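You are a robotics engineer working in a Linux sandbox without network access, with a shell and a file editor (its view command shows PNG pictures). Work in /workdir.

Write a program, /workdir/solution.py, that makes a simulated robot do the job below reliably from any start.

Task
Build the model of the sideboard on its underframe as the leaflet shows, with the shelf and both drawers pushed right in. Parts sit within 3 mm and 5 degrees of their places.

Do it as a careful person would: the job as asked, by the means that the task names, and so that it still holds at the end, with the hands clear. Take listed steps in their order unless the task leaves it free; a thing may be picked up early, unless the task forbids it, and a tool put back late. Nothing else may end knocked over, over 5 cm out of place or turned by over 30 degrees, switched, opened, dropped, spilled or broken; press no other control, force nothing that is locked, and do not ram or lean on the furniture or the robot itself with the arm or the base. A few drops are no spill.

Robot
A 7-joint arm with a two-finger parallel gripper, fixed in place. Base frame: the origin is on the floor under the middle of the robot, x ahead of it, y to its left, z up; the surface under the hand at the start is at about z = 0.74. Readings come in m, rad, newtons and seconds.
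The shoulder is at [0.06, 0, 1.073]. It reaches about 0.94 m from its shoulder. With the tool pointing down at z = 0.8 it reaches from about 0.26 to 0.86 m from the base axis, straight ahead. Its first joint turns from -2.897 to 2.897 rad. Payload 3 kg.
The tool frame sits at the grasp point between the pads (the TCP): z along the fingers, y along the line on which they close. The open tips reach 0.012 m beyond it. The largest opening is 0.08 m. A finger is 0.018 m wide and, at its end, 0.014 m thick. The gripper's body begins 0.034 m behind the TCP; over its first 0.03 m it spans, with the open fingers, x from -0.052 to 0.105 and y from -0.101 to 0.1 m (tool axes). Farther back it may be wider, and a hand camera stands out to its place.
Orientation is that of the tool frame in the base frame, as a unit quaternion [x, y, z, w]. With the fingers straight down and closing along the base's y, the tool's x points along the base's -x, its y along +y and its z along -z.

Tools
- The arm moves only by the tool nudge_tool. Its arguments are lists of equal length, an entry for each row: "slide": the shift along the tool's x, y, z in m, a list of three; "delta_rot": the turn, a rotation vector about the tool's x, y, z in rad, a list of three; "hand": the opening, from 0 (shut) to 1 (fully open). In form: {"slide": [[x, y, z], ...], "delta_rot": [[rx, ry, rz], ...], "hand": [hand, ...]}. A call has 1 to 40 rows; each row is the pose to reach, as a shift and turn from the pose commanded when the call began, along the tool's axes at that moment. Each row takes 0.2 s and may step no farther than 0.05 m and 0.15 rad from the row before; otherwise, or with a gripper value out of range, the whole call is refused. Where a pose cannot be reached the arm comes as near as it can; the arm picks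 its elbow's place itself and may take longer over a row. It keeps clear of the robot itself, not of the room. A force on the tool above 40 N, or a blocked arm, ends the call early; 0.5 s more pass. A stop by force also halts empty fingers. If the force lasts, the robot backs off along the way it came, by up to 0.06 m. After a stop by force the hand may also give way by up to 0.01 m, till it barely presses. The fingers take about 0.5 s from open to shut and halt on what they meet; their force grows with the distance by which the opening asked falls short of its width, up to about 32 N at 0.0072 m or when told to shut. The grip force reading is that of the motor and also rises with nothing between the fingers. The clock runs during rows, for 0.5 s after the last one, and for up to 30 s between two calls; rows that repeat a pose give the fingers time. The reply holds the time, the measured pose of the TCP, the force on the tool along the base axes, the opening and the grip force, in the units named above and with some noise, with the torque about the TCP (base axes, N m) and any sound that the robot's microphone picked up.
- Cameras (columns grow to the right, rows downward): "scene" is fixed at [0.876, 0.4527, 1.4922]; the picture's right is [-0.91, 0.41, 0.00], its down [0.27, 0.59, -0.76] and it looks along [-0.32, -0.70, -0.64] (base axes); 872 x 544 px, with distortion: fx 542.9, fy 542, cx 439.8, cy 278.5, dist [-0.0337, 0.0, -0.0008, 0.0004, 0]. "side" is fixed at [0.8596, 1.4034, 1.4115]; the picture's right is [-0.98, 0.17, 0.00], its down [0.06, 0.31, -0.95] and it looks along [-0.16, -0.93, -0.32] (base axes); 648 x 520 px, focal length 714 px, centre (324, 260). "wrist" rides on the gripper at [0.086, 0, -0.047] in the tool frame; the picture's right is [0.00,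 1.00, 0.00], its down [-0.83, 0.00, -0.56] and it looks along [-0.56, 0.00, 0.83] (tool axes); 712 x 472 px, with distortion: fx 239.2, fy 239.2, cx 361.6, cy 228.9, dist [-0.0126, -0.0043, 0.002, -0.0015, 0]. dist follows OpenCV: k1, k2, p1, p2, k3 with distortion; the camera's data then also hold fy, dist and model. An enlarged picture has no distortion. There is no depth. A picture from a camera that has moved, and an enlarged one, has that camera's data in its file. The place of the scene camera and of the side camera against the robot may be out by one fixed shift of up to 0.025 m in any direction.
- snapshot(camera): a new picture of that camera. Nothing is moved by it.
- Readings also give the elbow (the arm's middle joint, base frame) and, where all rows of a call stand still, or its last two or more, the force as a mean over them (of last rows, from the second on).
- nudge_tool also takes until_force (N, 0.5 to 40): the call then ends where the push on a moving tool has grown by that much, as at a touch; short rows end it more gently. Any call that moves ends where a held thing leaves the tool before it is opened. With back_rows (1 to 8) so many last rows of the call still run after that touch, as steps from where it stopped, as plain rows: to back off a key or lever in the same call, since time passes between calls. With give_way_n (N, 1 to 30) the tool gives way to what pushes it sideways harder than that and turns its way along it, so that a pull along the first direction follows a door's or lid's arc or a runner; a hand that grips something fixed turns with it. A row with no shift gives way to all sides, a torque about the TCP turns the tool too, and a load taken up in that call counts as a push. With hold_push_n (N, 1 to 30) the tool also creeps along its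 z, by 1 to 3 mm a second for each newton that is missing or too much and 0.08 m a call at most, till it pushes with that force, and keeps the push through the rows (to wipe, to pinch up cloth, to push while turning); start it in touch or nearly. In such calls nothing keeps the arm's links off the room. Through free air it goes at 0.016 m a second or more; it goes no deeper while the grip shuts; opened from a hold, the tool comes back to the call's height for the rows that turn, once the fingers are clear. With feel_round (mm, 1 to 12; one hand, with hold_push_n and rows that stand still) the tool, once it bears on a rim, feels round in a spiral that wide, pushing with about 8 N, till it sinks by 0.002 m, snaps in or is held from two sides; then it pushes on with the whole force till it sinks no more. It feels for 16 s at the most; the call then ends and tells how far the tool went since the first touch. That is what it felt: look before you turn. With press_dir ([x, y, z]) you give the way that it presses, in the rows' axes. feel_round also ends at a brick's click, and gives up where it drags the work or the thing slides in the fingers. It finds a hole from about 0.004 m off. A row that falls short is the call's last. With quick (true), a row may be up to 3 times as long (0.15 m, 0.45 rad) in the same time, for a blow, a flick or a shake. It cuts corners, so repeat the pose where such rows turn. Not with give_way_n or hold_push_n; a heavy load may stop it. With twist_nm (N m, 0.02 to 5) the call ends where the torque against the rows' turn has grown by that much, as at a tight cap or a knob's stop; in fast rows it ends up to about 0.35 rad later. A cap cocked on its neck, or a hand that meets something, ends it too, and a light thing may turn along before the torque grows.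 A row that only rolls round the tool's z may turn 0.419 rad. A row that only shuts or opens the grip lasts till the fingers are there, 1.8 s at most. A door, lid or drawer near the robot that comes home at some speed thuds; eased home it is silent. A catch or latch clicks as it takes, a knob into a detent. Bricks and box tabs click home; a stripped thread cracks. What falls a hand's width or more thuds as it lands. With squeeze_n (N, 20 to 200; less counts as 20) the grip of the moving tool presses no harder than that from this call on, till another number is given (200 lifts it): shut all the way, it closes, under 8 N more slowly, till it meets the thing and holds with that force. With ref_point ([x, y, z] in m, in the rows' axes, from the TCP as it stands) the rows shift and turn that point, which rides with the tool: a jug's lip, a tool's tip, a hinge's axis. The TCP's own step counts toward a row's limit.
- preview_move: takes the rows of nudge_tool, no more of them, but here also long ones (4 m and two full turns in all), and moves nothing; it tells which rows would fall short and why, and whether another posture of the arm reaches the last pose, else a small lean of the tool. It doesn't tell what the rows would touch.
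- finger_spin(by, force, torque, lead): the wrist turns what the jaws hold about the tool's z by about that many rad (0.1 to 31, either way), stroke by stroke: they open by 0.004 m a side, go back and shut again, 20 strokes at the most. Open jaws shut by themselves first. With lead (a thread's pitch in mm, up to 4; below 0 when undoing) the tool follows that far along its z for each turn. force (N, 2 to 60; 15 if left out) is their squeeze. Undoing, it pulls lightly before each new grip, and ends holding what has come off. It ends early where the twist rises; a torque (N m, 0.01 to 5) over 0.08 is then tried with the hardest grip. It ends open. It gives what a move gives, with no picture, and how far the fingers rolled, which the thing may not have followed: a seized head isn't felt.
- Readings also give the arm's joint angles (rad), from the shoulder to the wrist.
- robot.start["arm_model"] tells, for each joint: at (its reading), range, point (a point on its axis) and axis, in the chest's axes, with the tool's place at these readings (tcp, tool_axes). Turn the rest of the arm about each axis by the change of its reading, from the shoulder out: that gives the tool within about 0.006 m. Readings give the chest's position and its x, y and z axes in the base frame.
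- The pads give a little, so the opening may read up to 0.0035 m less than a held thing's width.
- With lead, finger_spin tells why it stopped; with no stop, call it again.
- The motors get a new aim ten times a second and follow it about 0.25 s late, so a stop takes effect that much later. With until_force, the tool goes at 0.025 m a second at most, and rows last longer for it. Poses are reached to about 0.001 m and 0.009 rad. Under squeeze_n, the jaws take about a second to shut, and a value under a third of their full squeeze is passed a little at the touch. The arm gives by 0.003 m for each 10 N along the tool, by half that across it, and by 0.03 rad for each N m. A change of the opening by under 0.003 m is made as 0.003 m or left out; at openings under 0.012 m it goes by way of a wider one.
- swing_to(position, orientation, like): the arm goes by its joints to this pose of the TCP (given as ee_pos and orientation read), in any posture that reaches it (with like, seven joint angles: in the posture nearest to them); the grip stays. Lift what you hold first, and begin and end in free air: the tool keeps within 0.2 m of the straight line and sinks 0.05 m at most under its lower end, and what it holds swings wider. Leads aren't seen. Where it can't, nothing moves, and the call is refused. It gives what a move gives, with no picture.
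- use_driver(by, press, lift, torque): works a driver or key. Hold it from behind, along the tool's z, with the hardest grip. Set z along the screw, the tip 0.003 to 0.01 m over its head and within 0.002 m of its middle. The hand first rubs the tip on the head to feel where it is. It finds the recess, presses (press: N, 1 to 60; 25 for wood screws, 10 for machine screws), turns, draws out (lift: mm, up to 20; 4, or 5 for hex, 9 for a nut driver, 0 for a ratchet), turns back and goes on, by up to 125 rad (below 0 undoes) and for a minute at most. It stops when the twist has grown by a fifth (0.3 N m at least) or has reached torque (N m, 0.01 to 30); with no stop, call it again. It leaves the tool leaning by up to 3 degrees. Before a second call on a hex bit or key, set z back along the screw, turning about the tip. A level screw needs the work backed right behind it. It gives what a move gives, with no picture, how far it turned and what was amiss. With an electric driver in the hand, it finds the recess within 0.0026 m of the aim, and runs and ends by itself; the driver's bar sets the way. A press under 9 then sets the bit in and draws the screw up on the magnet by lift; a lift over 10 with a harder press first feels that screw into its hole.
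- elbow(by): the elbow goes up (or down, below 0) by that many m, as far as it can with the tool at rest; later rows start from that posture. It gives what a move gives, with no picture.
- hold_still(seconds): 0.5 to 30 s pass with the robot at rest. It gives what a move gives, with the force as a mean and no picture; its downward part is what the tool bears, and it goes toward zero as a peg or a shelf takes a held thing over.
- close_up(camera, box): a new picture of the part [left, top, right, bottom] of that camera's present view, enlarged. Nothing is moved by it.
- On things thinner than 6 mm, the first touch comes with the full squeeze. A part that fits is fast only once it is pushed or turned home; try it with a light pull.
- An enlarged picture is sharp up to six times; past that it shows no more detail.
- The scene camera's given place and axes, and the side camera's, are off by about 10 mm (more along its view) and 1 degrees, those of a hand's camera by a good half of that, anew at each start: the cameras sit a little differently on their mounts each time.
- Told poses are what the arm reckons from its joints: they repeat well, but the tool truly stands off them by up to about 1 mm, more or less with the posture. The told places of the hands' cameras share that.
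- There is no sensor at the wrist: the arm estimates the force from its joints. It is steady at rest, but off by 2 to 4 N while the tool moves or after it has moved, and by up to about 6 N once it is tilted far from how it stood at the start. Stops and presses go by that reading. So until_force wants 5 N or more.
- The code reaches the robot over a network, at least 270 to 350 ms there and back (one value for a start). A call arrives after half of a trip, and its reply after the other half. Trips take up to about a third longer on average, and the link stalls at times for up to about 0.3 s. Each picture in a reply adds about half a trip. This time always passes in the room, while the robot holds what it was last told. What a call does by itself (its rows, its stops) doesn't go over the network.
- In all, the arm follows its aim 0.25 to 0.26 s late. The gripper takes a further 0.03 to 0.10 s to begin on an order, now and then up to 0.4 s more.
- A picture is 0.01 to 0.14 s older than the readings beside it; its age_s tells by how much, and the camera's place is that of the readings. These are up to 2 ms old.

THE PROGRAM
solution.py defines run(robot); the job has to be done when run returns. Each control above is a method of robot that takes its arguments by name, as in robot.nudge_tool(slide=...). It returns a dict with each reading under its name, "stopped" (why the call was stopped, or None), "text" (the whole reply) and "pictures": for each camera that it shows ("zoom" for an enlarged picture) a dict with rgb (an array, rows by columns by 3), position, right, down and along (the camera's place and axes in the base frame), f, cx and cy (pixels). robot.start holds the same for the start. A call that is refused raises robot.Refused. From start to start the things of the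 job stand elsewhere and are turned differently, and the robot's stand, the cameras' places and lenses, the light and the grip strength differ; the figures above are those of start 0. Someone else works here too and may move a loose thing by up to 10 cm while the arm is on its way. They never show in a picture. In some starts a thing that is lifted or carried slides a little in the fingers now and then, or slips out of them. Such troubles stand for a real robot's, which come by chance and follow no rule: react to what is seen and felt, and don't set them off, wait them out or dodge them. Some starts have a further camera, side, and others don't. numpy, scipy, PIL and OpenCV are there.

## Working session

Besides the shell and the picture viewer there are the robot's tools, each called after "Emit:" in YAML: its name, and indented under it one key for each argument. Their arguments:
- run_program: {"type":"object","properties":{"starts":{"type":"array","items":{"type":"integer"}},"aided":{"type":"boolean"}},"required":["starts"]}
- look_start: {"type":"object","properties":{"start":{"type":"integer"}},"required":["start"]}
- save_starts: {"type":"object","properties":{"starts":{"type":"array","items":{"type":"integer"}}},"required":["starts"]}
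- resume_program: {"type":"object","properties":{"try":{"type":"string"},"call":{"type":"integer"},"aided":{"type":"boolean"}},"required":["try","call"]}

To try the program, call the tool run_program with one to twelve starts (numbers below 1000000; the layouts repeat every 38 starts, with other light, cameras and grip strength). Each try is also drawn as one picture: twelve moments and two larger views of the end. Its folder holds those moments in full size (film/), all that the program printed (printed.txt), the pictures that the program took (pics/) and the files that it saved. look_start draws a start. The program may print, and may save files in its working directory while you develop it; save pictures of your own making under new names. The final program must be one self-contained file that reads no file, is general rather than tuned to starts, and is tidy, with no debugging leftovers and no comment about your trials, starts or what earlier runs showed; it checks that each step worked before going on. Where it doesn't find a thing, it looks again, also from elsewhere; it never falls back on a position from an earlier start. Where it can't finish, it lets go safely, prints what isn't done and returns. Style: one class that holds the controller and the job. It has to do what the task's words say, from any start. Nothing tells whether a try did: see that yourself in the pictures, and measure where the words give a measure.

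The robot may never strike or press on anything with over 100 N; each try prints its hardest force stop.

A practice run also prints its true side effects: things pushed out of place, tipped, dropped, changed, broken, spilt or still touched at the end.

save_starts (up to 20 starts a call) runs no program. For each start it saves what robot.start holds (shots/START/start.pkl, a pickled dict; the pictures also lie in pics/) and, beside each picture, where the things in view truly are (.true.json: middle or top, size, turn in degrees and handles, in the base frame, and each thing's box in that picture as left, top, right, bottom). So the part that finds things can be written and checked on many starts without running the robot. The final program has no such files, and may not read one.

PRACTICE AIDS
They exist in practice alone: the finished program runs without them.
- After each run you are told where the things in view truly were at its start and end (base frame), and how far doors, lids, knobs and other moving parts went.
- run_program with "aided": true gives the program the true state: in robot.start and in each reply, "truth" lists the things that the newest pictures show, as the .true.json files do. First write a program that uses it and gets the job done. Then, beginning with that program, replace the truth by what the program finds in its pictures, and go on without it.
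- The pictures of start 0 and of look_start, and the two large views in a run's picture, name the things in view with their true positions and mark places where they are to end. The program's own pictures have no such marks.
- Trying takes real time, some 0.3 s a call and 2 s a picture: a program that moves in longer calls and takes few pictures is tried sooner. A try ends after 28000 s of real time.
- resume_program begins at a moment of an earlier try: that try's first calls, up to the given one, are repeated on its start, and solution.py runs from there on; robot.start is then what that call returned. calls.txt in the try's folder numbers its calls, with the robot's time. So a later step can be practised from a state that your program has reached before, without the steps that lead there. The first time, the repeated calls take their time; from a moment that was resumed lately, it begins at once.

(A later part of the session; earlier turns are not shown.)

```bash
cd /workdir && cat src/20_shapes.py src/25_kit.py
```

```text
# ---------------------------------------------------------------- shapes

MAP_CELL, MAP_SIZE = 4 * MM, 560


def box(x, y, z):
    """A box from its spans in mm; a single number is a span about zero."""
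    spans = [(-s / 2, s / 2) if np.isscalar(s) else sorted(s) for s in (x, y, z)]
    return np.array(spans, float).T * MM


def about(middle, size):
    return middle - size / 2, middle + size / 2


def make_shape(solids, cuts=(), rings=()):
    """Points on the edges of a solid made of boxes and on rings (pose, radius in mm), and boxes that fill it."""
    ticks = [np.unique(np.round([b[:, k] for b in list(solids) + list(cuts)], 6)) for k in range(3)]
    middles = np.stack(np.meshgrid(*[(t[1:] + t[:-1]) / 2 for t in ticks], indexing="ij"), -1)
    full = np.zeros(middles.shape[:3], bool)
    for boxes, value in ((solids, True), (cuts, False)):
        for low, high in boxes:
            full[((middles > low) & (middles < high)).all(-1)] = value
    padded = np.pad(full, 1)
    points, along, outward, weight = [], [], [], []
    for axis in range(3):
        a, b = (axis + 1) % 3, (axis + 2) % 3
        cells = padded.transpose(a, b, axis).astype(int)
        for i, j in np.ndindex(len(ticks[a]), len(ticks[b])):
            around = cells[i:i + 2, j:j + 2].reshape(4, -1)
            sides = np.array([[1, 1, -1, -1], [1, -1, 1, -1]]) @ around * (around.sum(0) % 2)
            begin = 0
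            for side, run in itertools.groupby(map(tuple, sides.T)):
                end = begin + len(list(run))
                if any(side):
                    low, high = ticks[axis][begin - 1], ticks[axis][end - 1]
                    length = (high - low) / MM
                    count = int(np.ceil(length / (2.0 if length < 30 else 4.0)))
                    inset = min(1.3, length / 2) * MM
                    for value in np.linspace(low + inset, high - inset, count):
                        points.append(np.roll([value, ticks[a][i], ticks[b][j]], axis))
                        along.append(np.eye(3)[axis])
                        outward.append(np.roll([0, *side], axis))
                        weight.append(1.0 if around[:, begin].sum() == 1 else 0.4)
                begin = end
    for ring, radius in rings:
        for angle in np.linspace(0, 2 * np.pi, 10, endpoint=False):
            spoke = ring @ flat(0, 0, 0, angle)
            points.append(apply(spoke, (radius * MM, 0, 0)))
            along.append(spoke[:3, 1])
            outward.append(spoke[:3, 2])
            weight.append(1.0)
    boxes = []
    while full.any():
        low = np.argwhere(full)[0]
        high = low + 1
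        for axis in range(3):
            while high[axis] < full.shape[axis] and full[tuple(map(slice, low, high + np.eye(3, dtype=int)[axis]))].all():
                high[axis] += 1
        full[tuple(map(slice, low, high))] = False
        boxes.append([[ticks[k][corner[k]] for k in range(3)] for corner in (low, high)])
    return SimpleNamespace(points=np.array(points), along=np.array(along, float), weight=np.array(weight),
                           outward=np.array(outward, float), solids=[(EYE, np.array(boxes))],
                           hull=np.array([[t[0] for t in ticks], [t[-1] for t in ticks]]))


def placed(shape, where):
    """The solids of a shape at a pose."""
    return [(where @ at, boxes) for at, boxes in shape.solids]


def corners(shape):
    return np.array(list(itertools.product(*shape.hull.T)))


def apart(shape, a, b):
    """How far a shape's corners move, at most, from one pose to another."""
    return norm(apply(a, corners(shape)) - apply(b, corners(shape))).max()


def unseated(shape, where, seat):
    """How far a shape's corners are beside or above where they belong, at most."""
    ways = apply(where, corners(shape)) - apply(seat, corners(shape))
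    return norm(np.maximum(ways, (-np.inf, -np.inf, 0))).max()


def join(members):
    """One shape from pairs of shape and pose."""
    def turned(name):
        return np.vstack([getattr(shape, name) @ at[:3, :3].T for shape, at in members])
    points = np.vstack([apply(at, shape.points) for shape, at in members])
    return SimpleNamespace(points=points, hull=np.array([points.min(0), points.max(0)]),
                           along=turned("along"), outward=turned("outward"),
                           weight=np.concatenate([shape.weight for shape, _ in members]),
                           solids=[solid for shape, at in members for solid in placed(shape, at)])


def filling(solids, spacing):
    """Points that fill these solids, out to their corners."""
    return np.vstack([apply(at, np.stack(np.meshgrid(*map(np.linspace, low, high, 2 + ((high - low) / spacing).astype(int))), -1).reshape(-1, 3))
                      for at, boxes in solids for low, high in boxes])


def cells_of(points):
    """The cells of a map of the table under these points."""
    return tuple(np.moveaxis(np.clip(points[..., :2] / MAP_CELL + MAP_SIZE / 2, 0, MAP_SIZE - 1).astype(int), -1, 0))


def height_map(solids, margin):
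    """A map of how high these solids reach, each grown sideways by the margin."""
    heights = np.zeros((MAP_SIZE, MAP_SIZE), np.float32)
    for solid in solids:
        points = filling([solid], 0.012)
        np.maximum.at(heights, cells_of(points), points[:, 2])
    return cv2.dilate(heights, cv2.getStructuringElement(cv2.MORPH_ELLIPSE, (2 * round(margin / MAP_CELL) + 1,) * 2))


def depth_map(points):
    """A map of how far inside the outline round these points each place is."""
    inside = cv2.fillConvexPoly(np.zeros((MAP_SIZE, MAP_SIZE), np.uint8), cv2.convexHull(np.int32(cells_of(points)[::-1]).T.copy()), 1)
    return (cv2.distanceTransform(inside, cv2.DIST_L2, 5) - cv2.distanceTransform(1 - inside, cv2.DIST_L2, 5)) * MAP_CELL


def clearance(solids, obstacles, far=0.05):
    """A lower bound of the distance between two sets of solids; below zero they overlap."""
    def unpack(group):
        return (np.vstack([apply(at, boxes.mean(1)) for at, boxes in group]),
                np.vstack([np.repeat(at[None, :3, :3], len(boxes), 0) for at, boxes in group]).transpose(0, 2, 1),
                np.vstack([(boxes[:, 1] - boxes[:, 0]) / 2 for _, boxes in group]))
    (middle_a, axes_a, half_a), (middle_b, axes_b, half_b) = unpack(solids), unpack(obstacles)
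    outside = np.abs(np.einsum("abk,bjk->abj", middle_a[:, None] - middle_b, axes_b)) - half_b
    a, b = np.nonzero(norm(np.maximum(outside, 0)) - norm(half_a)[:, None] < far)
    crossed = np.cross(axes_a[a, :, None], axes_b[b, None]).reshape(-1, 9, 3)
    crossed = np.where(norm(crossed)[..., None] > 1e-3, crossed, UP)
    ways = np.hstack([axes_a[a], axes_b[b], crossed / norm(crossed)[..., None]])
    gaps = np.abs(np.einsum("nwk,nk->nw", ways, middle_a[a] - middle_b[b]))
    for axes, half in ((axes_a[a], half_a[a]), (axes_b[b], half_b[b])):
        gaps -= np.einsum("nwj,nj->nw", np.abs(ways @ axes.transpose(0, 2, 1)), half)
    return min(gaps.max(1).min(initial=far), far) if len(a) else far


# ---------------------------------------------------------------- the kit (mm)
# The model's x runs along it, its y to the back. Plates have their thickness along their own x.

STATIONS = (-163, -78, 0, 78, 163)
BAYS = [(a + b) / 2 for a, b in zip(STATIONS, STATIONS[1:])]
RACK_SLOTS = [-87.5 + 35 * k for k in range(6)]
MORTISES = [box(about(x, 7.7), 16.7, (0, 11)) for x in STATIONS]
UPRIGHT = [box(7, 89.5, (10.5, 96.5))] + [box(7, about(y, 16), (0, 107)) for y in (-22.5, 22.5)]
LEAFLET_SLOPE = pose(turn=(np.pi / 3, 0, 0))
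KNOB = at_mm(0, -51.3, 19.35) @ pose(turn=(np.pi / 2, 0, 0))
HALF_TURN = flat(0, 0, 0, np.pi)


def rack_shape(slot):
    return make_shape([box(200, 100, (0, 30))], [box(about(x, slot), 100, (8, 30)) for x in RACK_SLOTS])


SHAPES = {
    "underframe": make_shape([box(300, about(y, 14), (24, 36)) for y in (-22.5, 22.5)]
                             + [box(about(x, 18), 84, (0, 24)) for x in (-135, 135)],
                             rings=[(at_mm(x, y, 44), 1.8) for x in (-120, 120) for y in (-22.5, 22.5)]),
    "bottom board": make_shape([box(342, 44.6, (0, 11))], MORTISES + [box(319, (13.3, 19.0), (5, 11))],
                               [(at_mm(x, 0, 11), 3.35) for x in (-120, 120)]),
    "top board": make_shape([box(348, 44.6, (0, 11))], MORTISES),
    "upright": make_shape(UPRIGHT),
    "grooved upright": make_shape(UPRIGHT, [box((-3.5, -1.1), 89.5, (50.5, 56.5))]),
    "wide panel": make_shape([box(5, 76.6, (0, 94))]),
    "narrow panel": make_shape([box(5, 69.5, (0, 94))]),
    "door": make_shape([box(5, 77, (0, 94))]),
    "shelf": make_shape([box(5, 74.4, (0, 80.5))]),
    "drawer": make_shape([box(69.8, 80, (0, 38.7))], [box(61.8, (-35, 36), (3, 38.7))], [(KNOB, 5.3)]),
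    "upright rack": rack_shape(8.4),
    "panel rack": rack_shape(6.4),
    "leaflet": join([(make_shape([box(420, (6, 306), (-2, 0)), box((8, 191), (30, 80), (0, 0.3))]), LEAFLET_SLOPE)]),
}
# Heights of the edges by which a thing is found from above.
LEVELS = {"underframe": (36,), "bottom board": (11,), "top board": (11,), "drawer": (38.7,), "upright rack": (30, 104.5, 115),
          "panel rack": (30, 102), "leaflet": (5, 26, 69, 265)}
PANELS = ("wide panel", "narrow panel", "door")
RACK_CONTENTS = {
    "upright rack": ["grooved upright"] * 2 + ["upright"] * 3 + ["shelf"],
    "panel rack": ["door", "door", "wide panel", "narrow panel", "narrow panel", "wide panel"],
}
PLATES = {kind for contents in RACK_CONTENTS.values() for kind in contents}
PARTS = PLATES | {"bottom board", "top board", "drawer"}


def in_slot(index):
    """Where a plate stands in a rack."""
    return at_mm(RACK_SLOTS[index], 0, 8)


def board_grips(depth, off_middle=0):
    """Across the board, the finger tips so many mm below its top."""
    return [make_grip(tool_at(x, 0, 23 - depth, yaw), 44.6, 7.4) for yaw in (0, 180) for x in {off_middle, -off_middle}]


def face_grips(kind):
    """On a plate's two faces, from above."""
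    thickness, height = (7, 79) if "upright" in kind else (5, 78)
    return [make_grip(tool_at(0, 0, height, yaw), thickness, 9) for yaw in (90, -90)]


def drawer_grips(*leans):
    """Across a drawer at its front, the hand leaning back from the model."""
    return [make_grip(tool_at(0, -37, 36, 90, -lean), 69.8, 11) for lean in leans]


def spare_grips(kind):
    """Grips by which to move a part that stands or lies badly."""
    if "board" in kind:
        return [grip for depth in (9, 4.5) for off_middle in (0, 35, 70) for grip in board_grips(depth, off_middle)]
    if kind == "drawer":
        places = ([(0, y, 90, 69.8) for y in (0, -25, 25)] + [(x, y, 90, 4) for x in (-32.9, 32.9) for y in (-10, 10)]
                  + [(x, y, 0, width) for x in (-18, 18) for y, width in ((38, 4), (-37.5, 5))])
        return [make_grip(tool_at(x, y, 33, yaw + turn, lean), width, 11)
                for x, y, yaw, width in places for turn in (0, 180) for lean in (0, 20, -20, 30)]
    thickness, width, height = np.ptp(SHAPES[kind].hull, axis=0) / MM
    width, standing, lying, inward = (61, 109.5, 106.3, 0.2) if "upright" in kind else (width, height - 6, height - 18, 0)
    grips = []
    for side, yaw in ((1, 0), (-1, 180)):
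        grips += [tool_at(side * inward * lean, 0, standing, yaw, lean) for lean in (15, 20, 25, 30, 35)]
        grips += [tool_at(-side * (15.2 - thickness / 2), 0, lying, yaw, -45)]
        grips += [tool_at(-side * (12.3 - thickness / 2), 0, lying, yaw, -90) @ turn for turn in (EYE, HALF_TURN)]
    return [make_grip(tool, width, 10) for tool in grips]


def like_poses(kind):
    """The turns of a part that change nothing: a plate may stand on either end."""
    return [EYE, pose((0, 0, SHAPES[kind].hull[1, 2]), (np.pi, 0, 0))][:1 + (kind in PLATES)]


def lying(kind, roll=0, pitch=0, height=0):
    """Poses of a part with its middle over the origin and its lowest corner so high; a plate's top end is toward -y."""
    faces = [pose(turn=[[0, -side, 0], [0, 0, -1], [side, 0, 0]]) for side in (1, -1)] if kind in PLATES else [EYE]
    turns = [pose(turn=np.radians((roll, pitch, 0))) @ face for face in faces]
    spots = [apply(turn, corners(SHAPES[kind])) for turn in turns]
    return [shifted(turn, (*-points.mean(0)[:2], height * MM - points[:, 2].min())) for turn, points in zip(turns, spots)]


def leaning(kind):
    """Poses of a part that has come to rest on or against something."""
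    if kind in PLATES:
        tilts = [(0, 0)] + [(angle, 0) for angle in (10, 25, 40, 57, 75)] + [(0, angle) for angle in (10, 25, 40, 57, 75)]
        return [lying(kind, *tilt, height)[0] for tilt in tilts for height in (0, 14, 30, 47) if height != 14 or not any(tilt)]
    tilts = [(0, 0), (0, 4), (0, 8), (0, 13), (0, 20)] + [(angle, 0) for angle in (15, -15, 35, -35, 55, -55)]
    return [lying(kind, *tilt, height)[0] for tilt in tilts for height in (0, 11, 24, 38) if not any(tilt) or height in (0, 38)]


SHELF_LEVEL = pose(turn=[[0, 1, 0], [0, 0, -1], [-1, 0, 0]])
SHELF_PIVOT = at_mm(0, 0, 4)
SHELF_GRIPS = [make_grip(tool_at(0, 0, 69.5, 180, 45) @ inv(SHELF_PIVOT), 74.4, 10)]
BAY_DEPTH = 80.9 * MM
```

```bash
cd /workdir && cat src/30_vision.py src/35_find.py
```

```text
# ---------------------------------------------------------------- pictures

EDGE_CONTRAST = 0.07
PIXEL_NOISE = 1.0


def project(view, points):
    """Pixels of base-frame points; points behind the camera land far outside."""
    local = (points - view.pose[:3, 3]) @ view.pose[:3, :3]
    depth = np.maximum(local[..., 2], 1e-3)
    x, y = local[..., 0] / depth, local[..., 1] / depth
    r2 = x * x + y * y
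    k1, k2, p1, p2 = view.dist[:4]
    gain = np.where(r2 < 3.6, 1 + k1 * r2 + k2 * r2 * r2, 50.0)
    u = x * gain + 2 * p1 * x * y + p2 * (r2 + 2 * x * x)
    v = y * gain + p1 * (r2 + 2 * y * y) + 2 * p2 * x * y
    return np.stack([view.fx * u + view.cx, view.fy * v + view.cy], -1)


def in_picture(view, pixels, margin=3):
    rows, cols = view.image.shape[:2]
    return ((pixels[..., 0] > margin) & (pixels[..., 0] < cols - 1 - margin)
            & (pixels[..., 1] > margin) & (pixels[..., 1] < rows - 1 - margin))


def sample(image, pixels):
    grid = pixels.reshape(len(pixels), -1, 2).astype(np.float32)
    values = cv2.remap(image, grid, None, cv2.INTER_LINEAR, borderMode=cv2.BORDER_REPLICATE)
    return values.reshape(pixels.shape[:-1] + image.shape[2:])


def hidden(eye, points, solids, margin=0.0):
    """Which points do the solids, pairs of pose and boxes, hide from the eye?"""
    result = np.zeros(len(points), bool)
    for where, boxes in solids:
        origin = (eye - where[:3, 3]) @ where[:3, :3]
        rays = (points - eye) @ where[:3, :3]
        rays[np.abs(rays) < 1e-9] = 1e-9
        grown = boxes + np.array([[-margin], [margin]])
        hull = np.array([[grown[:, 0].min(0), grown[:, 1].max(0)]])
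        chosen = np.flatnonzero(~result)
        for group in (hull, grown):
            t = (group[None] - origin) / rays[chosen, None, None]
            enter, leave = t.min(2).max(2), t.max(2).min(2)
            chosen = chosen[((enter < leave) & (enter < 1) & (leave > 0)).any(1)]
        result[chosen] = True
    return result


def visible_edges(view, shape, where, others):
    """The edge points of a shape that this view shows."""
    points = apply(where, shape.points)
    index = np.flatnonzero(in_picture(view, project(view, points)))
    eye = view.pose[:3, 3]
    lifted = apply(where, shape.points[index] + 0.1 * MM * shape.outward[index])
    index = index[~hidden(eye, lifted, placed(shape, where))]
    index = index[~hidden(eye, points[index], view.hand)]
    return index[~hidden(eye, points[index], others, -0.2 * MM)]


def edge_profiles(view, shape, where, index, reach, taps):
    """Edge strength across each edge point, and how its pixel offset follows the pose.

    The pose changes by a shift and a turn along the shape's own axes.
    """
    points, along = shape.points[index], shape.along[index]
    probes = np.stack([points, points + MM * along] + [points + MM * e for e in np.eye(3)])
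    pixels = project(view, apply(where, probes))
    tangent = pixels[1] - pixels[0]
    normal = tangent[:, ::-1] * (1, -1) / (norm(tangent)[:, None] + 1e-9)
    slope = np.einsum("knj,nj->nk", pixels[2:] - pixels[0], normal) / MM
    jacobian = np.hstack([slope, np.cross(points, slope)])
    step = np.maximum(reach(jacobian) / taps, 0.6)
    across = np.arange(-taps - 2, taps + 3)[None, None, :, None] * (step[:, None] * normal)[:, None, None]
    lengthwise = np.linspace(-0.8, 0.8, 5)[None, :, None, None] * tangent[:, None, None]
    colour = sample(view.image, pixels[0][:, None, None] + lengthwise + across).mean(1)
    level = cv2.blur(colour.mean(2), (7, 1))[:, 1:-1]
    strength = norm(colour[:, 2:] - colour[:, :-2]) / (level + 25)
    strength *= (norm(tangent) > 0.35 * norm(slope) * MM)[:, None]
    return strength, jacobian, step


def edge_peaks(strength):
    """Clearness (0 to 1) and exact place of each peak of the profiles."""
    left, mid, right = strength[:, :-2], strength[:, 1:-1], strength[:, 2:]
    peak = (mid > left) & (mid >= right)
    clear = peak * mid ** 2 / (mid ** 2 + EDGE_CONTRAST ** 2)
    place = np.where(peak, 0.5 * (right - left) / np.maximum(2 * mid - left - right, 1e-9), 0)
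    return clear, place + np.arange(mid.shape[1]) - mid.shape[1] // 2


def search_pose(views, shape, where, others, ranges, cells=6):
    """The pose on a grid of the given half ranges whose edges the pictures support best."""
    ranges = np.asarray(ranges, float)
    axes = [np.linspace(-r, r, 2 * cells + 1) if r else [0.0] for r in ranges]
    grid = np.array(list(itertools.product(*axes)))
    score = np.zeros(len(grid))
    taps = 4 * cells
    for view in views:
        index = visible_edges(view, shape, where, others)
        index = index[::1 + len(index) // 400]
        if not len(index):
            continue
        strength, jacobian, step = edge_profiles(view, shape, where, index, lambda j: np.abs(j) @ ranges, taps)
        clear = edge_peaks(strength)[0].astype(np.float32)
        clear = cv2.GaussianBlur(cv2.dilate(clear, np.ones((1, 3))), (5, 1), 1.0)
        place = np.rint((jacobian / step[:, None]) @ grid.T).astype(int) + taps
        score += shape.weight[index] @ np.take_along_axis(clear, np.clip(place, 0, 2 * taps), 1)
    score *= 1 - 0.01 * ((grid / np.maximum(ranges, 1e-9)) ** 2).sum(1)
    best = grid[np.argmax(score)]
    return where @ pose(best[:3], best[3:])


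def edge_length(view, shape, where, index):
    """How many pixels these edge points cover; edges that fall together count once."""
    ends = shape.points[index, None] + 2 * MM * np.array([[-1], [1]]) * shape.along[index, None]
    canvas = np.zeros(view.image.shape[:2], np.uint8)
    cv2.polylines(canvas, list(np.rint(project(view, apply(where, ends))).astype(np.int32)), False, 1, 2)
    return canvas.sum() / 3


def fit_pose(views, shape, where, others, spread, expected=None):
    """Refine a pose till the shape's edges lie on those in the pictures.

    spread is how far each freedom is likely to be from the expected pose. The result tells the pose,
    the share of edges that were met (support) and their length less half of the rest's (worth).
    """
    spread = np.maximum(spread, 1e-7)
    expected = where if expected is None else expected
    seen = [(view, visible_edges(view, shape, where, others)) for view in views]
    seen = [(view, index) for view, index in seen if len(index)]
    result = SimpleNamespace(pose=where, support=0.0, worth=0.0, count=0, doubt=spread)
    if not seen:
        return result
    weight = np.concatenate([shape.weight[index] for _, index in seen])
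    for width in (3.0, 2.0, 1.3, 1.0):
        parts = [edge_profiles(view, shape, where, index, lambda j: np.full(len(j), 7.0), 7) for view, index in seen]
        strength, jacobian, _ = (np.concatenate(p) for p in zip(*parts))
        clear, place = edge_peaks(strength)
        off = inv(expected) @ where
        off = np.r_[off[:3, 3], rotvec(off)]
        change = np.zeros(6)
        rows = np.arange(len(clear))
        for _ in range(4):
            miss = place - (jacobian @ change)[:, None]
            trust = clear * np.exp(-0.5 * (miss / width) ** 2)
            pick = trust.argmax(1)
            trust = trust[rows, pick] * weight / PIXEL_NOISE ** 2
            normal = (jacobian.T * trust) @ jacobian + np.diag(spread ** -2.0)
            change = np.linalg.solve(normal, jacobian.T @ (trust * place[rows, pick]) - off / spread ** 2)
        where = where @ pose(change[:3], change[3:])
    met = clear[rows, pick] * (np.abs(miss[rows, pick]) < 1.2)
    result.pose, result.count = where, len(met)
    result.support = float(met @ weight / weight.sum())
    result.worth = sum(edge_length(view, shape, where, index[part > 0.5]) - 0.5 * edge_length(view, shape, where, index[part <= 0.5])
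                       for (view, index), part in zip(seen, np.split(met, np.cumsum([len(index) for _, index in seen]))))
    result.doubt = np.sqrt(np.diag(np.linalg.inv(normal)))
    result.detail = (seen, place[rows, pick], jacobian, trust)  #DEV
    return result


def settle(views, shape, where, others):
    """Fit all six freedoms of a shape, from a rough guess of its pose."""
    middle = pose(shape.points.mean(0))
    shape, where = join([(shape, inv(middle))]), where @ middle
    ranges = np.r_[1, 1, 1, 1 / np.array([norm(np.delete(shape.points, k, 1)).max() for k in range(3)])]
    for way in (9 * MM, 5 * MM, 3 * MM):
        for freedoms in ((0, 0, 1, 1, 1, 0), (1, 1, 0, 0, 0, 1)):
            where = search_pose(views, shape, where, others, way * ranges * freedoms, 5)
    for _ in range(2):
        fit = fit_pose(views, shape, where, others, 2 * MM * ranges)
        where = fit.pose
    fit.pose = where @ inv(middle)
    return fit

def make_view(picture, opening, correction):
    """A picture of the wrist camera, with the tool's pose and what the hand hides."""
    axes = np.stack([picture["right"], picture["down"], picture["along"]], 1)
    told = pose(picture["position"], Rotation.from_matrix(axes).as_matrix())
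    tool = told @ inv(CAMERA_MOUNT)
    return SimpleNamespace(image=cv2.GaussianBlur(picture["rgb"].astype(np.float32), (0, 0), 0.6),
                           told=told, pose=told @ correction, tool=tool, hand=[(tool, hand_boxes(opening)[:7])],
                           fx=picture["f"], fy=picture.get("fy", picture["f"]), cx=picture["cx"], cy=picture["cy"],
                           dist=np.array(picture.get("dist", np.zeros(5)), float))


def rays_of(view, pixels):
    """Directions in the camera's frame, one unit deep, of these pixels."""
    matrix = np.array([[view.fx, 0, view.cx], [0, view.fy, view.cy], [0, 0, 1]])
    plane = cv2.undistortPointsIter(np.asarray(pixels, float).reshape(-1, 1, 2), matrix, view.dist, None, None, (3, 30, 1e-9))
    return np.c_[plane[:, 0], np.ones(len(plane))]


def level_grid(middle, reach, cell, height):
    """A square of points at one height; the first index runs along x, the second along y."""
    ticks = np.arange(-reach, reach, cell)
    return np.stack(np.meshgrid(middle[0] + ticks, middle[1] + ticks, [height], indexing="ij"), -1)[:, :, 0].astype(np.float32)


def top_view(view, grid):
    """The picture as if all that it shows lay on the grid, and where that is in sight."""
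    rows, cols = view.image.shape[:2]
    coarse = np.stack(np.meshgrid(np.arange(4, cols, 8), np.arange(4, rows, 8)), -1)
    covered = hidden(view.pose[:3, 3], apply(view.pose, 0.2 * rays_of(view, coarse)), view.hand, 2 * MM)
    covered = cv2.resize(covered.reshape(coarse.shape[:2]).astype(np.float32), (cols, rows))
    pixels = project(view, grid).astype(np.float32)
    return sample(view.image, pixels), in_picture(view, pixels) & (sample(covered, pixels) < 0.1)


def brightness(views, points, others):
    """The mean brightness of each row of points, over the views that show them all."""
    found = []
    for view in views:
        pixels = project(view, points)
        if in_picture(view, pixels).all() and not hidden(view.pose[:3, 3], points.reshape(-1, 3), view.hand + others).any():
            found.append(sample(view.image, pixels).mean((1, 2)) / norm(points[0, 0] - view.pose[:3, 3]) ** 4)
    return np.sum(found, 0) if found else np.ones(len(points))


def blueness(colour):
    return np.log((colour[..., 2] + 12) / (colour[..., 0] + 12))


def match_specks(views, middle, height, search):
    """Marks on the table top that several views show: their number, the view's and the pixel."""
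    cell, half = 1.25 * MM, 12
    grid = level_grid(middle, 0.55, cell, height)
    steps = int(search / cell)
    tops = [top_view(view, grid) for view in views]
    table = np.percentile(np.concatenate([blueness(image)[seen][::50] for image, seen in tops]), 85)
    maps = []
    for view, (image, seen) in zip(views, tops):
        bare = (blueness(cv2.blur(image, (5, 5))) > table - 0.3).astype(np.uint8)
        bare = cv2.morphologyEx(bare, cv2.MORPH_CLOSE, np.ones((7, 7)))
        bare &= seen & (norm(grid[..., :2] - view.pose[:2, 3]) < 1.1 * (view.pose[2, 3] - height))
        grey = np.log(image.mean(-1) + 10)
        maps.append((cv2.GaussianBlur(grey, (0, 0), 1) - cv2.GaussianBlur(grey, (0, 0), 4), cv2.erode(bare, np.ones((2 * half + 3,) * 2))))
    border = half + steps + 1
    unused = np.pad(np.ones(np.array(grid.shape[:2]) - 2 * border, np.uint8), border)
    found, number = [], 0
    for marks, bare in maps:
        corners = cv2.goodFeaturesToTrack(marks, 70, 0.05, 14, mask=bare & unused, blockSize=9)
        for j, i in ([] if corners is None else corners[:, 0].astype(int)):
            unused[i - half:i + half, j - half:j + half] = 0
            patch = marks[i - half:i + half + 1, j - half:j + half + 1]
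            sightings = []
            for index, (other, other_bare) in enumerate(maps):
                if other_bare[i, j]:
                    window = other[i - half - steps:i + half + steps + 1, j - half - steps:j + half + steps + 1]
                    peak = best_match(cv2.matchTemplate(window, patch, cv2.TM_CCOEFF_NORMED))
                    if peak is not None:
                        sightings.append((number, index, *project(views[index], grid[i, j] + np.r_[peak - steps, 0] * cell)))
            if len(sightings) > 1:
                found, number = found + sightings, number + 1
    return np.array(found).reshape(-1, 4)


def best_match(scores):
    """Row and column of a clear, round peak, to a fraction of a cell."""
    _, top, _, (j, i) = cv2.minMaxLoc(scores)
    if top < 0.72 or not (0 < i < len(scores) - 1 and 0 < j < len(scores) - 1):
        return None
    s = scores[i - 1:i + 2, j - 1:j + 2]
    mixed = (s[0, 0] + s[2, 2] - s[0, 2] - s[2, 0]) / 4
    curve = np.array([[s[0, 1] - 2 * top + s[2, 1], mixed], [mixed, s[1, 0] - 2 * top + s[1, 2]]])
    if np.linalg.eigvalsh(curve)[1] > -0.03:
        return None
    return (i, j) - np.linalg.solve(curve, [(s[2, 1] - s[0, 1]) / 2, (s[1, 2] - s[1, 0]) / 2])


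def calibrate(views, middle):
    """How the wrist camera sits on its mount, the table's height and the number of marks that agree.

    The answer is the one with which all views put each mark of the table top at the same place.
    """
    values = np.r_[np.zeros(6), TABLE_HEIGHT]
    told = np.array([view.told for view in views])
    agreeing = 0
    for search in (28 * MM, 6 * MM, 3 * MM):
        found = match_specks(views, middle, values[6], search)
        if len(found) < 30:
            break
        mark, index = found[:, :2].T.astype(int)
        rays = rays_of(views[0], found[:, 2:])

        def misses(trial):
            cameras = (told @ pose(trial[:3], trial[3:6]))[index]
            way = np.einsum("nij,nj->ni", cameras[:, :3, :3], rays)
            above = cameras[:, 2, 3:] - trial[6]
            spots = cameras[:, :2, 3] - way[:, :2] * above / way[:, 2:]
            means = np.stack([np.bincount(mark, column) for column in spots.T], 1) / np.bincount(mark)[:, None]
            return np.r_[((spots - means[mark]) * 0.3 / above).ravel(), np.full(60, trial[6] - TABLE_HEIGHT)] / MM

        for scale in (search / MM / 6, 0.4):
            values = least_squares(misses, values, loss="cauchy", f_scale=scale, x_scale=MM).x
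        agreeing = int((np.abs(misses(values)[:2 * len(mark)]) < 0.5).sum() // 2)
        for view in views:
            view.pose = view.told @ pose(values[:3], values[3:6])
    return pose(values[:3], values[3:6]), values[6], agreeing


def level_edges(views, grid):
    """The edges that the views agree on at the grid's height, as complex numbers of twice their angle."""
    total, count = np.zeros(grid.shape[:2], np.complex64), np.full(grid.shape[:2], 0.6, np.float32)
    for view in views:
        image, seen = top_view(view, grid)
        along_x, along_y = cv2.Sobel(image, -1, 0, 1) / 4, cv2.Sobel(image, -1, 1, 0) / 4
        edges = ((along_x + 1j * along_y) ** 2).sum(-1)
        faint = (2 * EDGE_CONTRAST * (cv2.blur(image.mean(-1), (5, 5)) + 25)) ** 2
        weight = seen / (1 + (norm(grid - view.pose[:3, 3]) / 0.6) ** 4)
        total += weight * edges / (np.abs(edges) + faint)
        count += weight
    return gaussian_filter(total / count, 0.8)


def likely_poses(views, shape, table, levels, middle, reach, turn, count):
    """Poses of a shape on the table that suit the edges at these levels over it (mm)."""
    points, along = shape.points, shape.along
    radius = norm(points[:, :2]).max()
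    cell = max(2 * MM, radius / 70)
    layers = []
    for level in np.array(levels) * MM:
        grid = level_grid(middle, (fft.next_fast_len(int(2 * (reach + radius) / cell)) - 0.5) * cell / 2, cell, table + level)
        chosen = (np.abs(points[:, 2] - level) < 4 * MM) & (np.abs(along[:, 2]) < 0.9)
        layers.append((fft.fft2(level_edges(views, grid)), points[chosen, 0] + 1j * points[chosen, 1],
                       -np.exp(2j * np.arctan2(along[chosen, 1], along[chosen, 0]))))
    best, best_yaw = np.full(grid.shape[:2], -np.inf), np.zeros(grid.shape[:2])
    for yaw in np.arange(0, turn, min(2.5 * cell / radius, 0.08)):
        spectrum = 0
        for edges, spots, angles in layers:
            pattern = np.zeros(edges.shape, np.complex64)
            cells = spots * np.exp(1j * yaw) / cell
            np.add.at(pattern, (np.rint(cells.real).astype(int), np.rint(cells.imag).astype(int)), angles * np.exp(2j * yaw))
            spectrum = spectrum + edges * fft.fft2(pattern).conj()
        score = fft.ifft2(spectrum).real
        best_yaw[score > best] = yaw
        best = np.maximum(best, score)
    best[norm(grid[..., :2] - middle[:2]) > reach] = -np.inf
    poses = []
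    for _ in range(count):
        peak = np.unravel_index(best.argmax(), best.shape)
        poses.append(flat(*grid[peak][:2], table, best_yaw[peak]))
        best[norm(grid[..., :2] - grid[peak][:2]) < radius / 6] = -np.inf
    return poses
```

```bash
cd /workdir && cat src/50_robot.py src/60_handle.py
```

```text
# ---------------------------------------------------------------- the job

LYING = np.array([5 * MM, 5 * MM, 0.3 * MM, 0.002, 0.002, 0.1])
TAPS = [(0, 0)] + [(radius * MM * np.cos(angle), radius * MM * np.sin(angle))
                   for radius, count in ((1.3, 4), (2.2, 8)) for angle in np.arange(count) * 2 * np.pi / count]
ROBOT_COLUMN = (EYE, np.array([box((-150, 170), 280, (0, 1200))]))


class Stuck(Exception):
    """The job can't go on."""


class Lost(Exception):
    """The part is no longer in the fingers."""


class Sideboard:
    """Drives the arm and builds the model."""

    def __init__(self, robot):
        self.robot = robot
        self.reply = robot.start
        self.offset = np.zeros(3)
        self.offsets = []
        self.arm = make_arm(robot.start)
        self.aim = self.tool()
        self.aim_doubt = 1.0
        self.opening = WIDEST
        self.correction = EYE
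        self.lens = make_view(robot.start["pictures"]["wrist"], WIDEST, EYE)
        self.table = TABLE_HEIGHT
        self.things = []
        self.model = None
        self.held = None
        self.hold = EYE
        self.grip = None
        self.ground = None
        self.done = 0

    # ------------------------------------------------------------ moving

    def tool(self):
        """The measured pose of the tool, in the frame in which the wrist camera is told."""
        return pose(self.reply["ee_pos"] + self.offset, Rotation.from_quat(self.reply["orientation"]).as_matrix())

    def heed(self, reply):
        """Keep the readings of a move, and see that the part is still in the fingers."""
        self.reply = reply
        if self.held:
            gone = reply["gripper_width"] < self.grip.width / 3
            if reply["stopped"] or not gone:
                self.held.pose = self.tool() @ self.hold
            if gone:
                self.held, self.aim, self.aim_doubt = None, self.tool(), 1.0
                log('LOST', reply['stopped'])  #DEV
                raise Lost

    def send(self, rows, free=True, **options):
        """Go through these poses; tells whether the arm got to the last one.

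        Rows count from the commanded pose, which is never told, so it is reckoned along and
        drawn toward the readings whenever the tool stands free.
        """
        while rows:
            steps = list(itertools.takewhile(lambda step: norm(rotvec(step)) < 2.9, (inv(self.aim) @ row for row in rows[:ROWS])))
            self.heed(self.robot.nudge_tool(slide=[step[:3, 3].tolist() for step in steps],
                                            delta_rot=[rotvec(step).tolist() for step in steps],
                                            hand=[self.opening / WIDEST] * len(steps), **options))
            self.aim, rows = rows[len(steps) - 1], rows[len(steps):]
            miss = inv(self.aim) @ self.tool()
            if self.reply["stopped"] or norm(miss[:3, 3]) > 0.012 or norm(rotvec(miss)) > 0.06:
                self.aim, self.aim_doubt = self.tool(), 1.0
                return False
            if free:
                way = max(norm(step[:3, 3]) for step in steps)
                shift_doubt = self.aim_doubt * (1 + (way / 0.08) ** 2)
                self.aim = self.aim @ pose(miss[:3, 3] * shift_doubt / (1 + shift_doubt),
                                           rotvec(miss) * self.aim_doubt / (1 + self.aim_doubt))
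                self.aim_doubt = self.aim_doubt / (1 + self.aim_doubt) + 0.002
        return True

    def line(self, goal, step=0.02, rest=1, **options):
        return self.send(rows_between(self.aim, goal, step) + [goal] * rest, **options)

    def set_hand(self, opening, **options):
        self.opening = float(np.clip(opening, 0, WIDEST))
        self.send([self.aim], free=False, **options)

    def stands(self, thing, without=()):
        return not any(thing is other for other in (self.held, *without))

    def solids(self, *without):
        """All that stands on the table."""
        return [solid for thing in self.things if self.stands(thing, without) for solid in placed(SHAPES[thing.kind], thing.pose)]

    def travel(self, goal, *then):
        """Go to a pose in free air, swivelling the arm on the way so that it also gets to the poses after it."""
        ahead = [row for a, b in zip((goal, *then), then) for row in rows_between(a, b)]
        blocked, margin = [], 0.025

        def plan(rows):
            return next_swivel(self.arm, self.reply["joint angles"], [self.aim] + rows, ahead, blocked)

        def easiest_route():
            low = self.route(goal, margin)
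            cost = plan(low)[2]
            log('     plan cost %.1f' % cost)  #DEV
            if cost < 20:
                return low
            high = self.route(goal, margin + 0.11)
            log('     high cost %.1f' % plan(high)[2])  #DEV
            return high if plan(high)[2] < cost - 5 else low

        rows = easiest_route()
        for _ in range(40):
            count, posture, _ = plan(rows)
            if not self.send(rows[:count]):
                blocked.append(self.reply["joint angles"])
                margin += 0.08 * bool(self.reply["stopped"])
                if len(blocked) > 4:
                    break
                rows = easiest_route()
            elif posture is None:
                return
            else:
                rows = rows[count:] or [goal]
                if not self.swivel(posture):
                    blocked.append(posture)
        if norm(goal[:3, 3] - self.aim[:3, 3]) > 0.04:
            raise Stuck("the arm doesn't get to where it has to be")

    def swivel(self, posture):
        """Change the arm's posture with the tool where it is; tells whether the robot did it."""
        try:
            self.heed(self.robot.swing_to(position=self.reply["ee_pos"], orientation=self.reply["orientation"], like=posture.tolist()))
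        except self.robot.Refused:
            log('NOTE swivel refused', posture)  #DEV
            return False
        log('     swivel', posture, np.array(self.reply['joint angles']), pv(inv(self.aim) @ self.tool()), self.reply['stopped'] or '')  #DEV
        self.aim, self.aim_doubt = self.tool(), 1.0
        return norm(posture - self.reply["joint angles"]) < 0.4

    def route(self, goal, margin):
        """Rows to the goal, clear of all things; a part in the hand goes low and, where it can, over bare table."""
        if margin < 0.1 and norm(goal[:3, 3] - self.aim[:3, 3]) < 0.03 and norm(rotvec(inv(goal) @ self.aim)) < 0.3:
            return rows_between(self.aim, goal) + [goal]
        tops = height_map(self.solids(), 0.016)
        heights = np.maximum(tops, self.table + 0.02) + margin
        points = filling([(EYE, hand_boxes(max(self.opening, self.reply["gripper_width"])))], 0.02)
        if self.held:
            load = filling([(self.hold, SHAPES[self.held.kind].hull[None])], 0.02)
            points = np.vstack([points, load])
            risks = ((tops > 0) + 2 * (height_map(placed(self.whole(self.model), self.model.pose), 0.03) > 0)
                     + 3 * (self.ground < -0.01) + 100 * height_map([ROBOT_COLUMN], 0.01))

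        def cost(polar):
            tools = from_polar(*polar.T)
            awkward = 4 * cramp(polar) + np.maximum(0, [stretch(tools) - ARM_LENGTH + 0.02, 0.26 - stretch(tools)]).sum(0) / 0.004
            exposed = 4 * risks[cells_of(carried(load, tools))].mean(1) + (polar[:, 2] - self.table) / 0.05 if self.held else 0
            return np.sum(1 + awkward + exposed) + np.abs(np.diff(polar[:, 2])).sum() / 0.02

        ways = (lowest_way([to_polar(self.aim), first, last, to_polar(goal)], points, heights, 0 if self.held else self.table + 0.125)
                for first in polars_round(self.aim) for last in polars_round(goal))
        across = [within_reach(tool) for tool in from_polar(*min(ways, key=cost).T)]
        stops = [self.aim, across[0], *across[:-1:3], across[-1], across[-1], goal, goal]
        return [row for a, b in zip(stops, stops[1:]) for row in rows_between(a, b, ROW_SHIFT + MM, ROW_TURN + 0.005)]

    # ------------------------------------------------------------ seeing

    def look(self, points=None):
        """A view from the wrist, enlarged to these points if any are given."""
        reply = None
        if points is not None:
            view = self.lens
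            view.pose = self.tool() @ CAMERA_MOUNT @ self.correction
            size = np.array(view.image.shape[1::-1])
            pixels = project(view, points)
            pixels = pixels[in_picture(view, pixels)]
            if len(pixels):
                low, high = pixels.min(0), pixels.max(0)
                half = size / 2 * np.clip(((high - low + 30) / size).max(), 0.17, 1)
                middle = np.clip((low + high) / 2, half, size - half)
                if half[0] < 0.42 * size[0]:
                    reply = self.robot.close_up(camera="wrist", box=np.r_[middle - half, middle + half].astype(int).tolist())
        reply = reply or self.robot.snapshot(camera="wrist")
        view = make_view(next(iter(reply["pictures"].values())), self.reply["gripper_width"], self.correction)
        self.offsets.append(view.tool[:3, 3] - self.reply["ee_pos"])
        change = np.median(self.offsets[-9:], 0) - self.offset
        self.offset, self.aim = self.offset + change, shifted(self.aim, change)
        if self.held:
            view.hand += placed(SHAPES[self.held.kind], view.tool @ self.hold)
        return view

    def add(self, kind, where, base=None, seat=None):
        self.things.append(SimpleNamespace(kind=kind, pose=where, home=where, handled=False, base=base, seat=seat))
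        return self.things[-1]

    def all_of(self, kind):
        return [thing for thing in self.things if thing.kind == kind]

    def members(self, base):
        return [thing for thing in self.things if thing.base is base]

    def whole(self, base):
        """The shape of a thing with all that sits in it."""
        return join([(SHAPES[base.kind], EYE)] + [(SHAPES[part.kind], inv(base.pose) @ part.pose) for part in self.members(base)])

    def shift_whole(self, base, where):
        for part in self.members(base):
            part.pose = where @ inv(base.pose) @ part.pose
        base.pose = where

    def find(self, views, shape, levels, middle, reach, without=(), two_ways=True, rest=EYE, count=10):
        """Places for a shape that rests so on the table, clear of the known things and of each other, the best first."""
        others, resting = self.solids(*without), join([(shape, rest)])
        taken, fits, seen = others + [ROBOT_COLUMN], [], []

        def is_free(where):
            return clearance([(where @ rest, shape.hull[None])], taken) > -8 * MM

        for guess in filter(is_free, likely_poses(views, resting, self.table, levels, middle, reach, np.pi * (2 - two_ways), count)):
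            guess = search_pose(views, resting, guess, others, (5 * MM, 5 * MM, 0, 0, 0, 0.04), 4)
            fits += [fit_pose(views, resting, guess @ turn, others, LYING) for turn in (EYE, HALF_TURN)[:1 + two_ways]]
        for fit in sorted(fits, key=lambda fit: -fit.support):
            if fit.count > 40 and is_free(fit.pose):
                fit.pose = fit.pose @ rest
                seen.append(fit)
                taken.append((fit.pose, shape.hull[None]))
        return seen

    def survey(self):
        """Look over the table, learn how the camera sits, and find the kit."""
        scene = self.robot.start["pictures"]["scene"]
        spot = scene["position"] + scene["along"] * (self.table - scene["position"][2]) / scene["along"][2]
        bearing = np.arctan2(*(spot - SHOULDER)[1::-1])
        middle = from_polar(bearing, 0.45, self.table)[:3, 3]
        side = 1 if to_polar(self.aim)[0] > bearing else -1
        self.line(shifted(self.aim, UP * (1.1 - self.aim[2, 3])), 0.04, 0)
        tours = ([(0.65 * side, 0.38, 1.08), (0.55 * side, 0.54, 1.1, 0.9 * side), (0.1 * side, 0.52, 1.08, 1.7), (0, 0.42, 1.1, 3.0, 0, -0.3),
                  (0, 0.36, 1.04), (-0.1 * side, 0.52, 1.08, -1.5), (-0.55 * side, 0.54, 1.1, -0.9 * side), (-0.65 * side, 0.38, 1.08)],
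                 [(-side, 0.5, 1.06, 0.8), (-0.3 * side, 0.45, 1.03, 0.5), (0.3 * side, 0.45, 1.03, -0.5), (side, 0.5, 1.06, -0.8)])
        views = []
        for tour in tours:
            for turn, *rest in tour:
                self.travel(from_polar(bearing + turn, *rest))
                views.append(self.look())
            self.correction, self.table, marks = calibrate(views, middle)
            if marks > 60 and self.find_kit(views, middle):
                return
        raise Stuck("the kit was not found on the table")

    def find_kit(self, views, middle):
        self.things = []
        for kind, number, least in (("bottom board", 2, 0.7), ("top board", 2, 0.7), ("underframe", 1, 0.65), ("upright rack", 1, 0.55),
                                    ("panel rack", 1, 0.55), ("drawer", 2, 0.62), ("leaflet", 1, 0.6)):
            contents = RACK_CONTENTS.get(kind, [])
            shape = join([(SHAPES[kind], EYE)] + [(SHAPES[name], in_slot(k)) for k, name in enumerate(contents)])
            fits = self.find(views, shape, LEVELS[kind], middle, 0.65, two_ways=kind not in ("upright rack", "leaflet"))[:number]
            if len(fits) < number or fits[-1].support < least:
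                return False
            for fit in fits:
                if kind == "underframe" and fit.pose[:3, 1] @ (fit.pose[:3, 3] - SHOULDER) < 0:
                    fit.pose = fit.pose @ HALF_TURN
                base = self.add(kind, fit.pose)
                if kind == "drawer":
                    self.tell_front(views, base)
                for k, name in enumerate(contents):
                    self.add(name, fit.pose @ in_slot(k), base, in_slot(k))
        self.model = self.all_of("underframe")[0]
        feet = np.vstack([apply(thing.pose, corners(SHAPES[thing.kind]))[:, :2] for thing in self.things if thing.kind != "leaflet"])
        self.ground = depth_map(feet)
        return True

    def tell_front(self, views, drawer):
        """Turn what is known of a drawer so that its dark wall is its front."""
        rims = np.array([[(x, y, 39) for x in range(-24, 25, 4)] for y in (-37.5, 37.5)]) * MM
        front, back = brightness(views, apply(drawer.pose, rims), self.solids(drawer))
        log('     front %.2f' % (front / back))  #DEV
        if front > back:
            drawer.pose = drawer.pose @ HALF_TURN

    def measure(self, views, thing, spread, search=None, whole=False, expected=None):
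        """Fit a thing, or the thing with all that sits in it, to the views; nothing is changed by it."""
        shape = self.whole(thing) if whole else SHAPES[thing.kind]
        others = self.solids(thing, *(self.members(thing) if whole else ()))
        where = thing.pose if search is None else search_pose(views, shape, thing.pose, others, search)
        return fit_pose(views, shape, where, others, spread, thing.pose if expected is None else expected)

    def locate(self, view, base):
        """Bring a thing on the table, with all that sits in it, up to date from this view."""
        level = flat(*base.pose[:2, 3], self.table, yaw_of(base.pose))
        rest = inv(level) @ base.pose if apart(SHAPES[base.kind], level, base.pose) > 4 * MM else EYE
        shape, others = join([(self.whole(base), rest)]), self.solids(base, *self.members(base))
        where = search_pose([view], shape, base.pose @ inv(rest), others, (4 * MM, 4 * MM, 0, 0, 0, 0.025))
        fit = fit_pose([view], shape, where, others, LYING, level)
        log('     locate %s sup %.2f n%d d %s' % (base.kind, fit.support, fit.count, pv(rest @ inv(base.pose) @ fit.pose)))  #DEV
        if fit.count < 40 or fit.support < 0.55:
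            return False
        self.shift_whole(base, fit.pose @ rest)
        return True

    def seek(self, base, *likely):
        """Look round for a thing that is no longer where it stood; these poses of it are likely."""
        bearing, radius = to_polar(base.pose @ pose(SHAPES[base.kind].hull.mean(0)))[:2]
        views = []
        for reach, least, tour in ((0.16, 0.72, ((-0.12, -0.06, 0.5), (0, 0.05, 0), (0.12, -0.06, -0.5))),
                                   (0.3, 0.58, ((0.2, 0.04, -1.2), (0, -0.16, 0), (-0.2, 0.04, 1.2)))):
            for sideways, outward, twist in tour:
                near = np.clip(radius + outward, 0.32, 0.72)
                self.travel(from_polar(bearing + sideways / near, near, self.table + 0.29, twist))
                views.append(self.look())
            pickle.dump((views, self.things, [t is base for t in self.things].index(True), likely, self.table), open('seek%04d.pkl' % self.robot.n, 'wb'))  #DEV
            fit = self.best_pose(views, base, reach, likely)
            log('NOTE seek', base.kind, fit and '%.2f %s' % (fit.support, pv(fit.pose)))  #DEV
            if fit and fit.support > least:
                self.shift_whole(base, fit.pose)
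                if base.kind == "drawer":
                    self.tell_front(views, base)
                return
        raise Stuck(f"the {base.kind} was not found again")

    def best_pose(self, views, base, reach, likely):
        """The best fit of a thing near where it was last known; a part may also lean on something."""
        shape, without = self.whole(base), [base, *self.members(base)]
        others, middle = self.solids(*without), apply(base.pose, shape.hull.mean(0))

        def found(rest, levels, count):
            return self.find(views, shape, levels, middle, reach, without, False, rest, count)[:2]

        def top_down(rest):
            heights = apply(rest, corners(shape))[:, 2] / MM
            return np.arange(heights.max(), heights.min() + 3, -8)

        def merit(fit):
            return fit.worth * fit.support

        rest = lying(base.kind)[0]
        fits = found(rest, (36, 47, 144) if base is self.model else LEVELS.get(base.kind, top_down(rest)), 10)
        for fit in fits:
            fit.worth *= 1.15
        if base.kind in PARTS:
            fits += [settle(views, shape, where, others) for where in [fit.pose for fit in fits] + list(likely)]
            if max((fit.support for fit in fits if fit.worth > 300), default=0) < 0.8:
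                guesses = sorted((fit for rest in leaning(base.kind) for fit in found(rest, top_down(rest), 3)), key=merit)
                fits += [settle(views, shape, fit.pose, others) for fit in guesses[-10:]]
        if not fits:
            return None
        best = max(fits, key=merit)
        where = max((best.pose @ turn for turn in like_poses(base.kind)), key=lambda where: where[2, 2])
        sides = [fit_pose(views, shape, where @ turn, others, np.full(6, 0.2 * MM)) for turn in (EYE, HALF_TURN)]
        best.pose = max(sides, key=lambda fit: fit.worth * (1 + 0.03 * fit.pose[:3, 0] @ base.pose[:3, 0])).pose
        return best

    def measure_hold(self, view, far=True):
        """See how the part sits in the fingers: it may have slid along the pads and turned about their axis."""
        shape = SHAPES[self.held.kind]
        in_hand = join([(shape, self.hold)])
        in_hand.weight *= 1 + 4 * np.abs(in_hand.along[:, 1])
        bare = SimpleNamespace(**{**vars(view), "hand": view.hand[:1]})
        others = self.solids()
        fit = fit_pose([bare], in_hand, view.tool, others, np.array([0.2 * MM, 0.5 * MM, 0.2 * MM, 0.0015, 0.002, 0.0015]))
        kept = fit.support
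        log('     kept %.2f w%.0f %s' % (fit.support, fit.worth, pv(inv(view.tool) @ fit.pose)))  #DEV
        slides = [pose(-view.tool[2, :3] * (1, 0, 1) * sink * MM, (0, turn, 0)) for sink in (0, 8, 16, 24) for turn in (0, -0.14, 0.14)]
        for slide in slides[:None if far and kept < 0.78 else 1]:
            slid = view.tool @ slide
            for share in (1, 0.4):
                slid = search_pose([bare], in_hand, slid, others, np.array([5 * MM, 0, 5 * MM, 0, 0.08, 0]) * share, 7)
            slid = fit_pose([bare], in_hand, slid, others, np.array([2 * MM, 0.3 * MM, 2 * MM, 0.0015, 0.03, 0.0015]))
            if slid.support > kept + (0.1 if slide is slides[0] else 0.2) and slid.worth > 1.1 * fit.worth:
                fit = slid
        self.hold = inv(view.tool) @ fit.pose @ self.hold
        view.hand = bare.hand + placed(shape, view.tool @ self.hold)
        return fit
```

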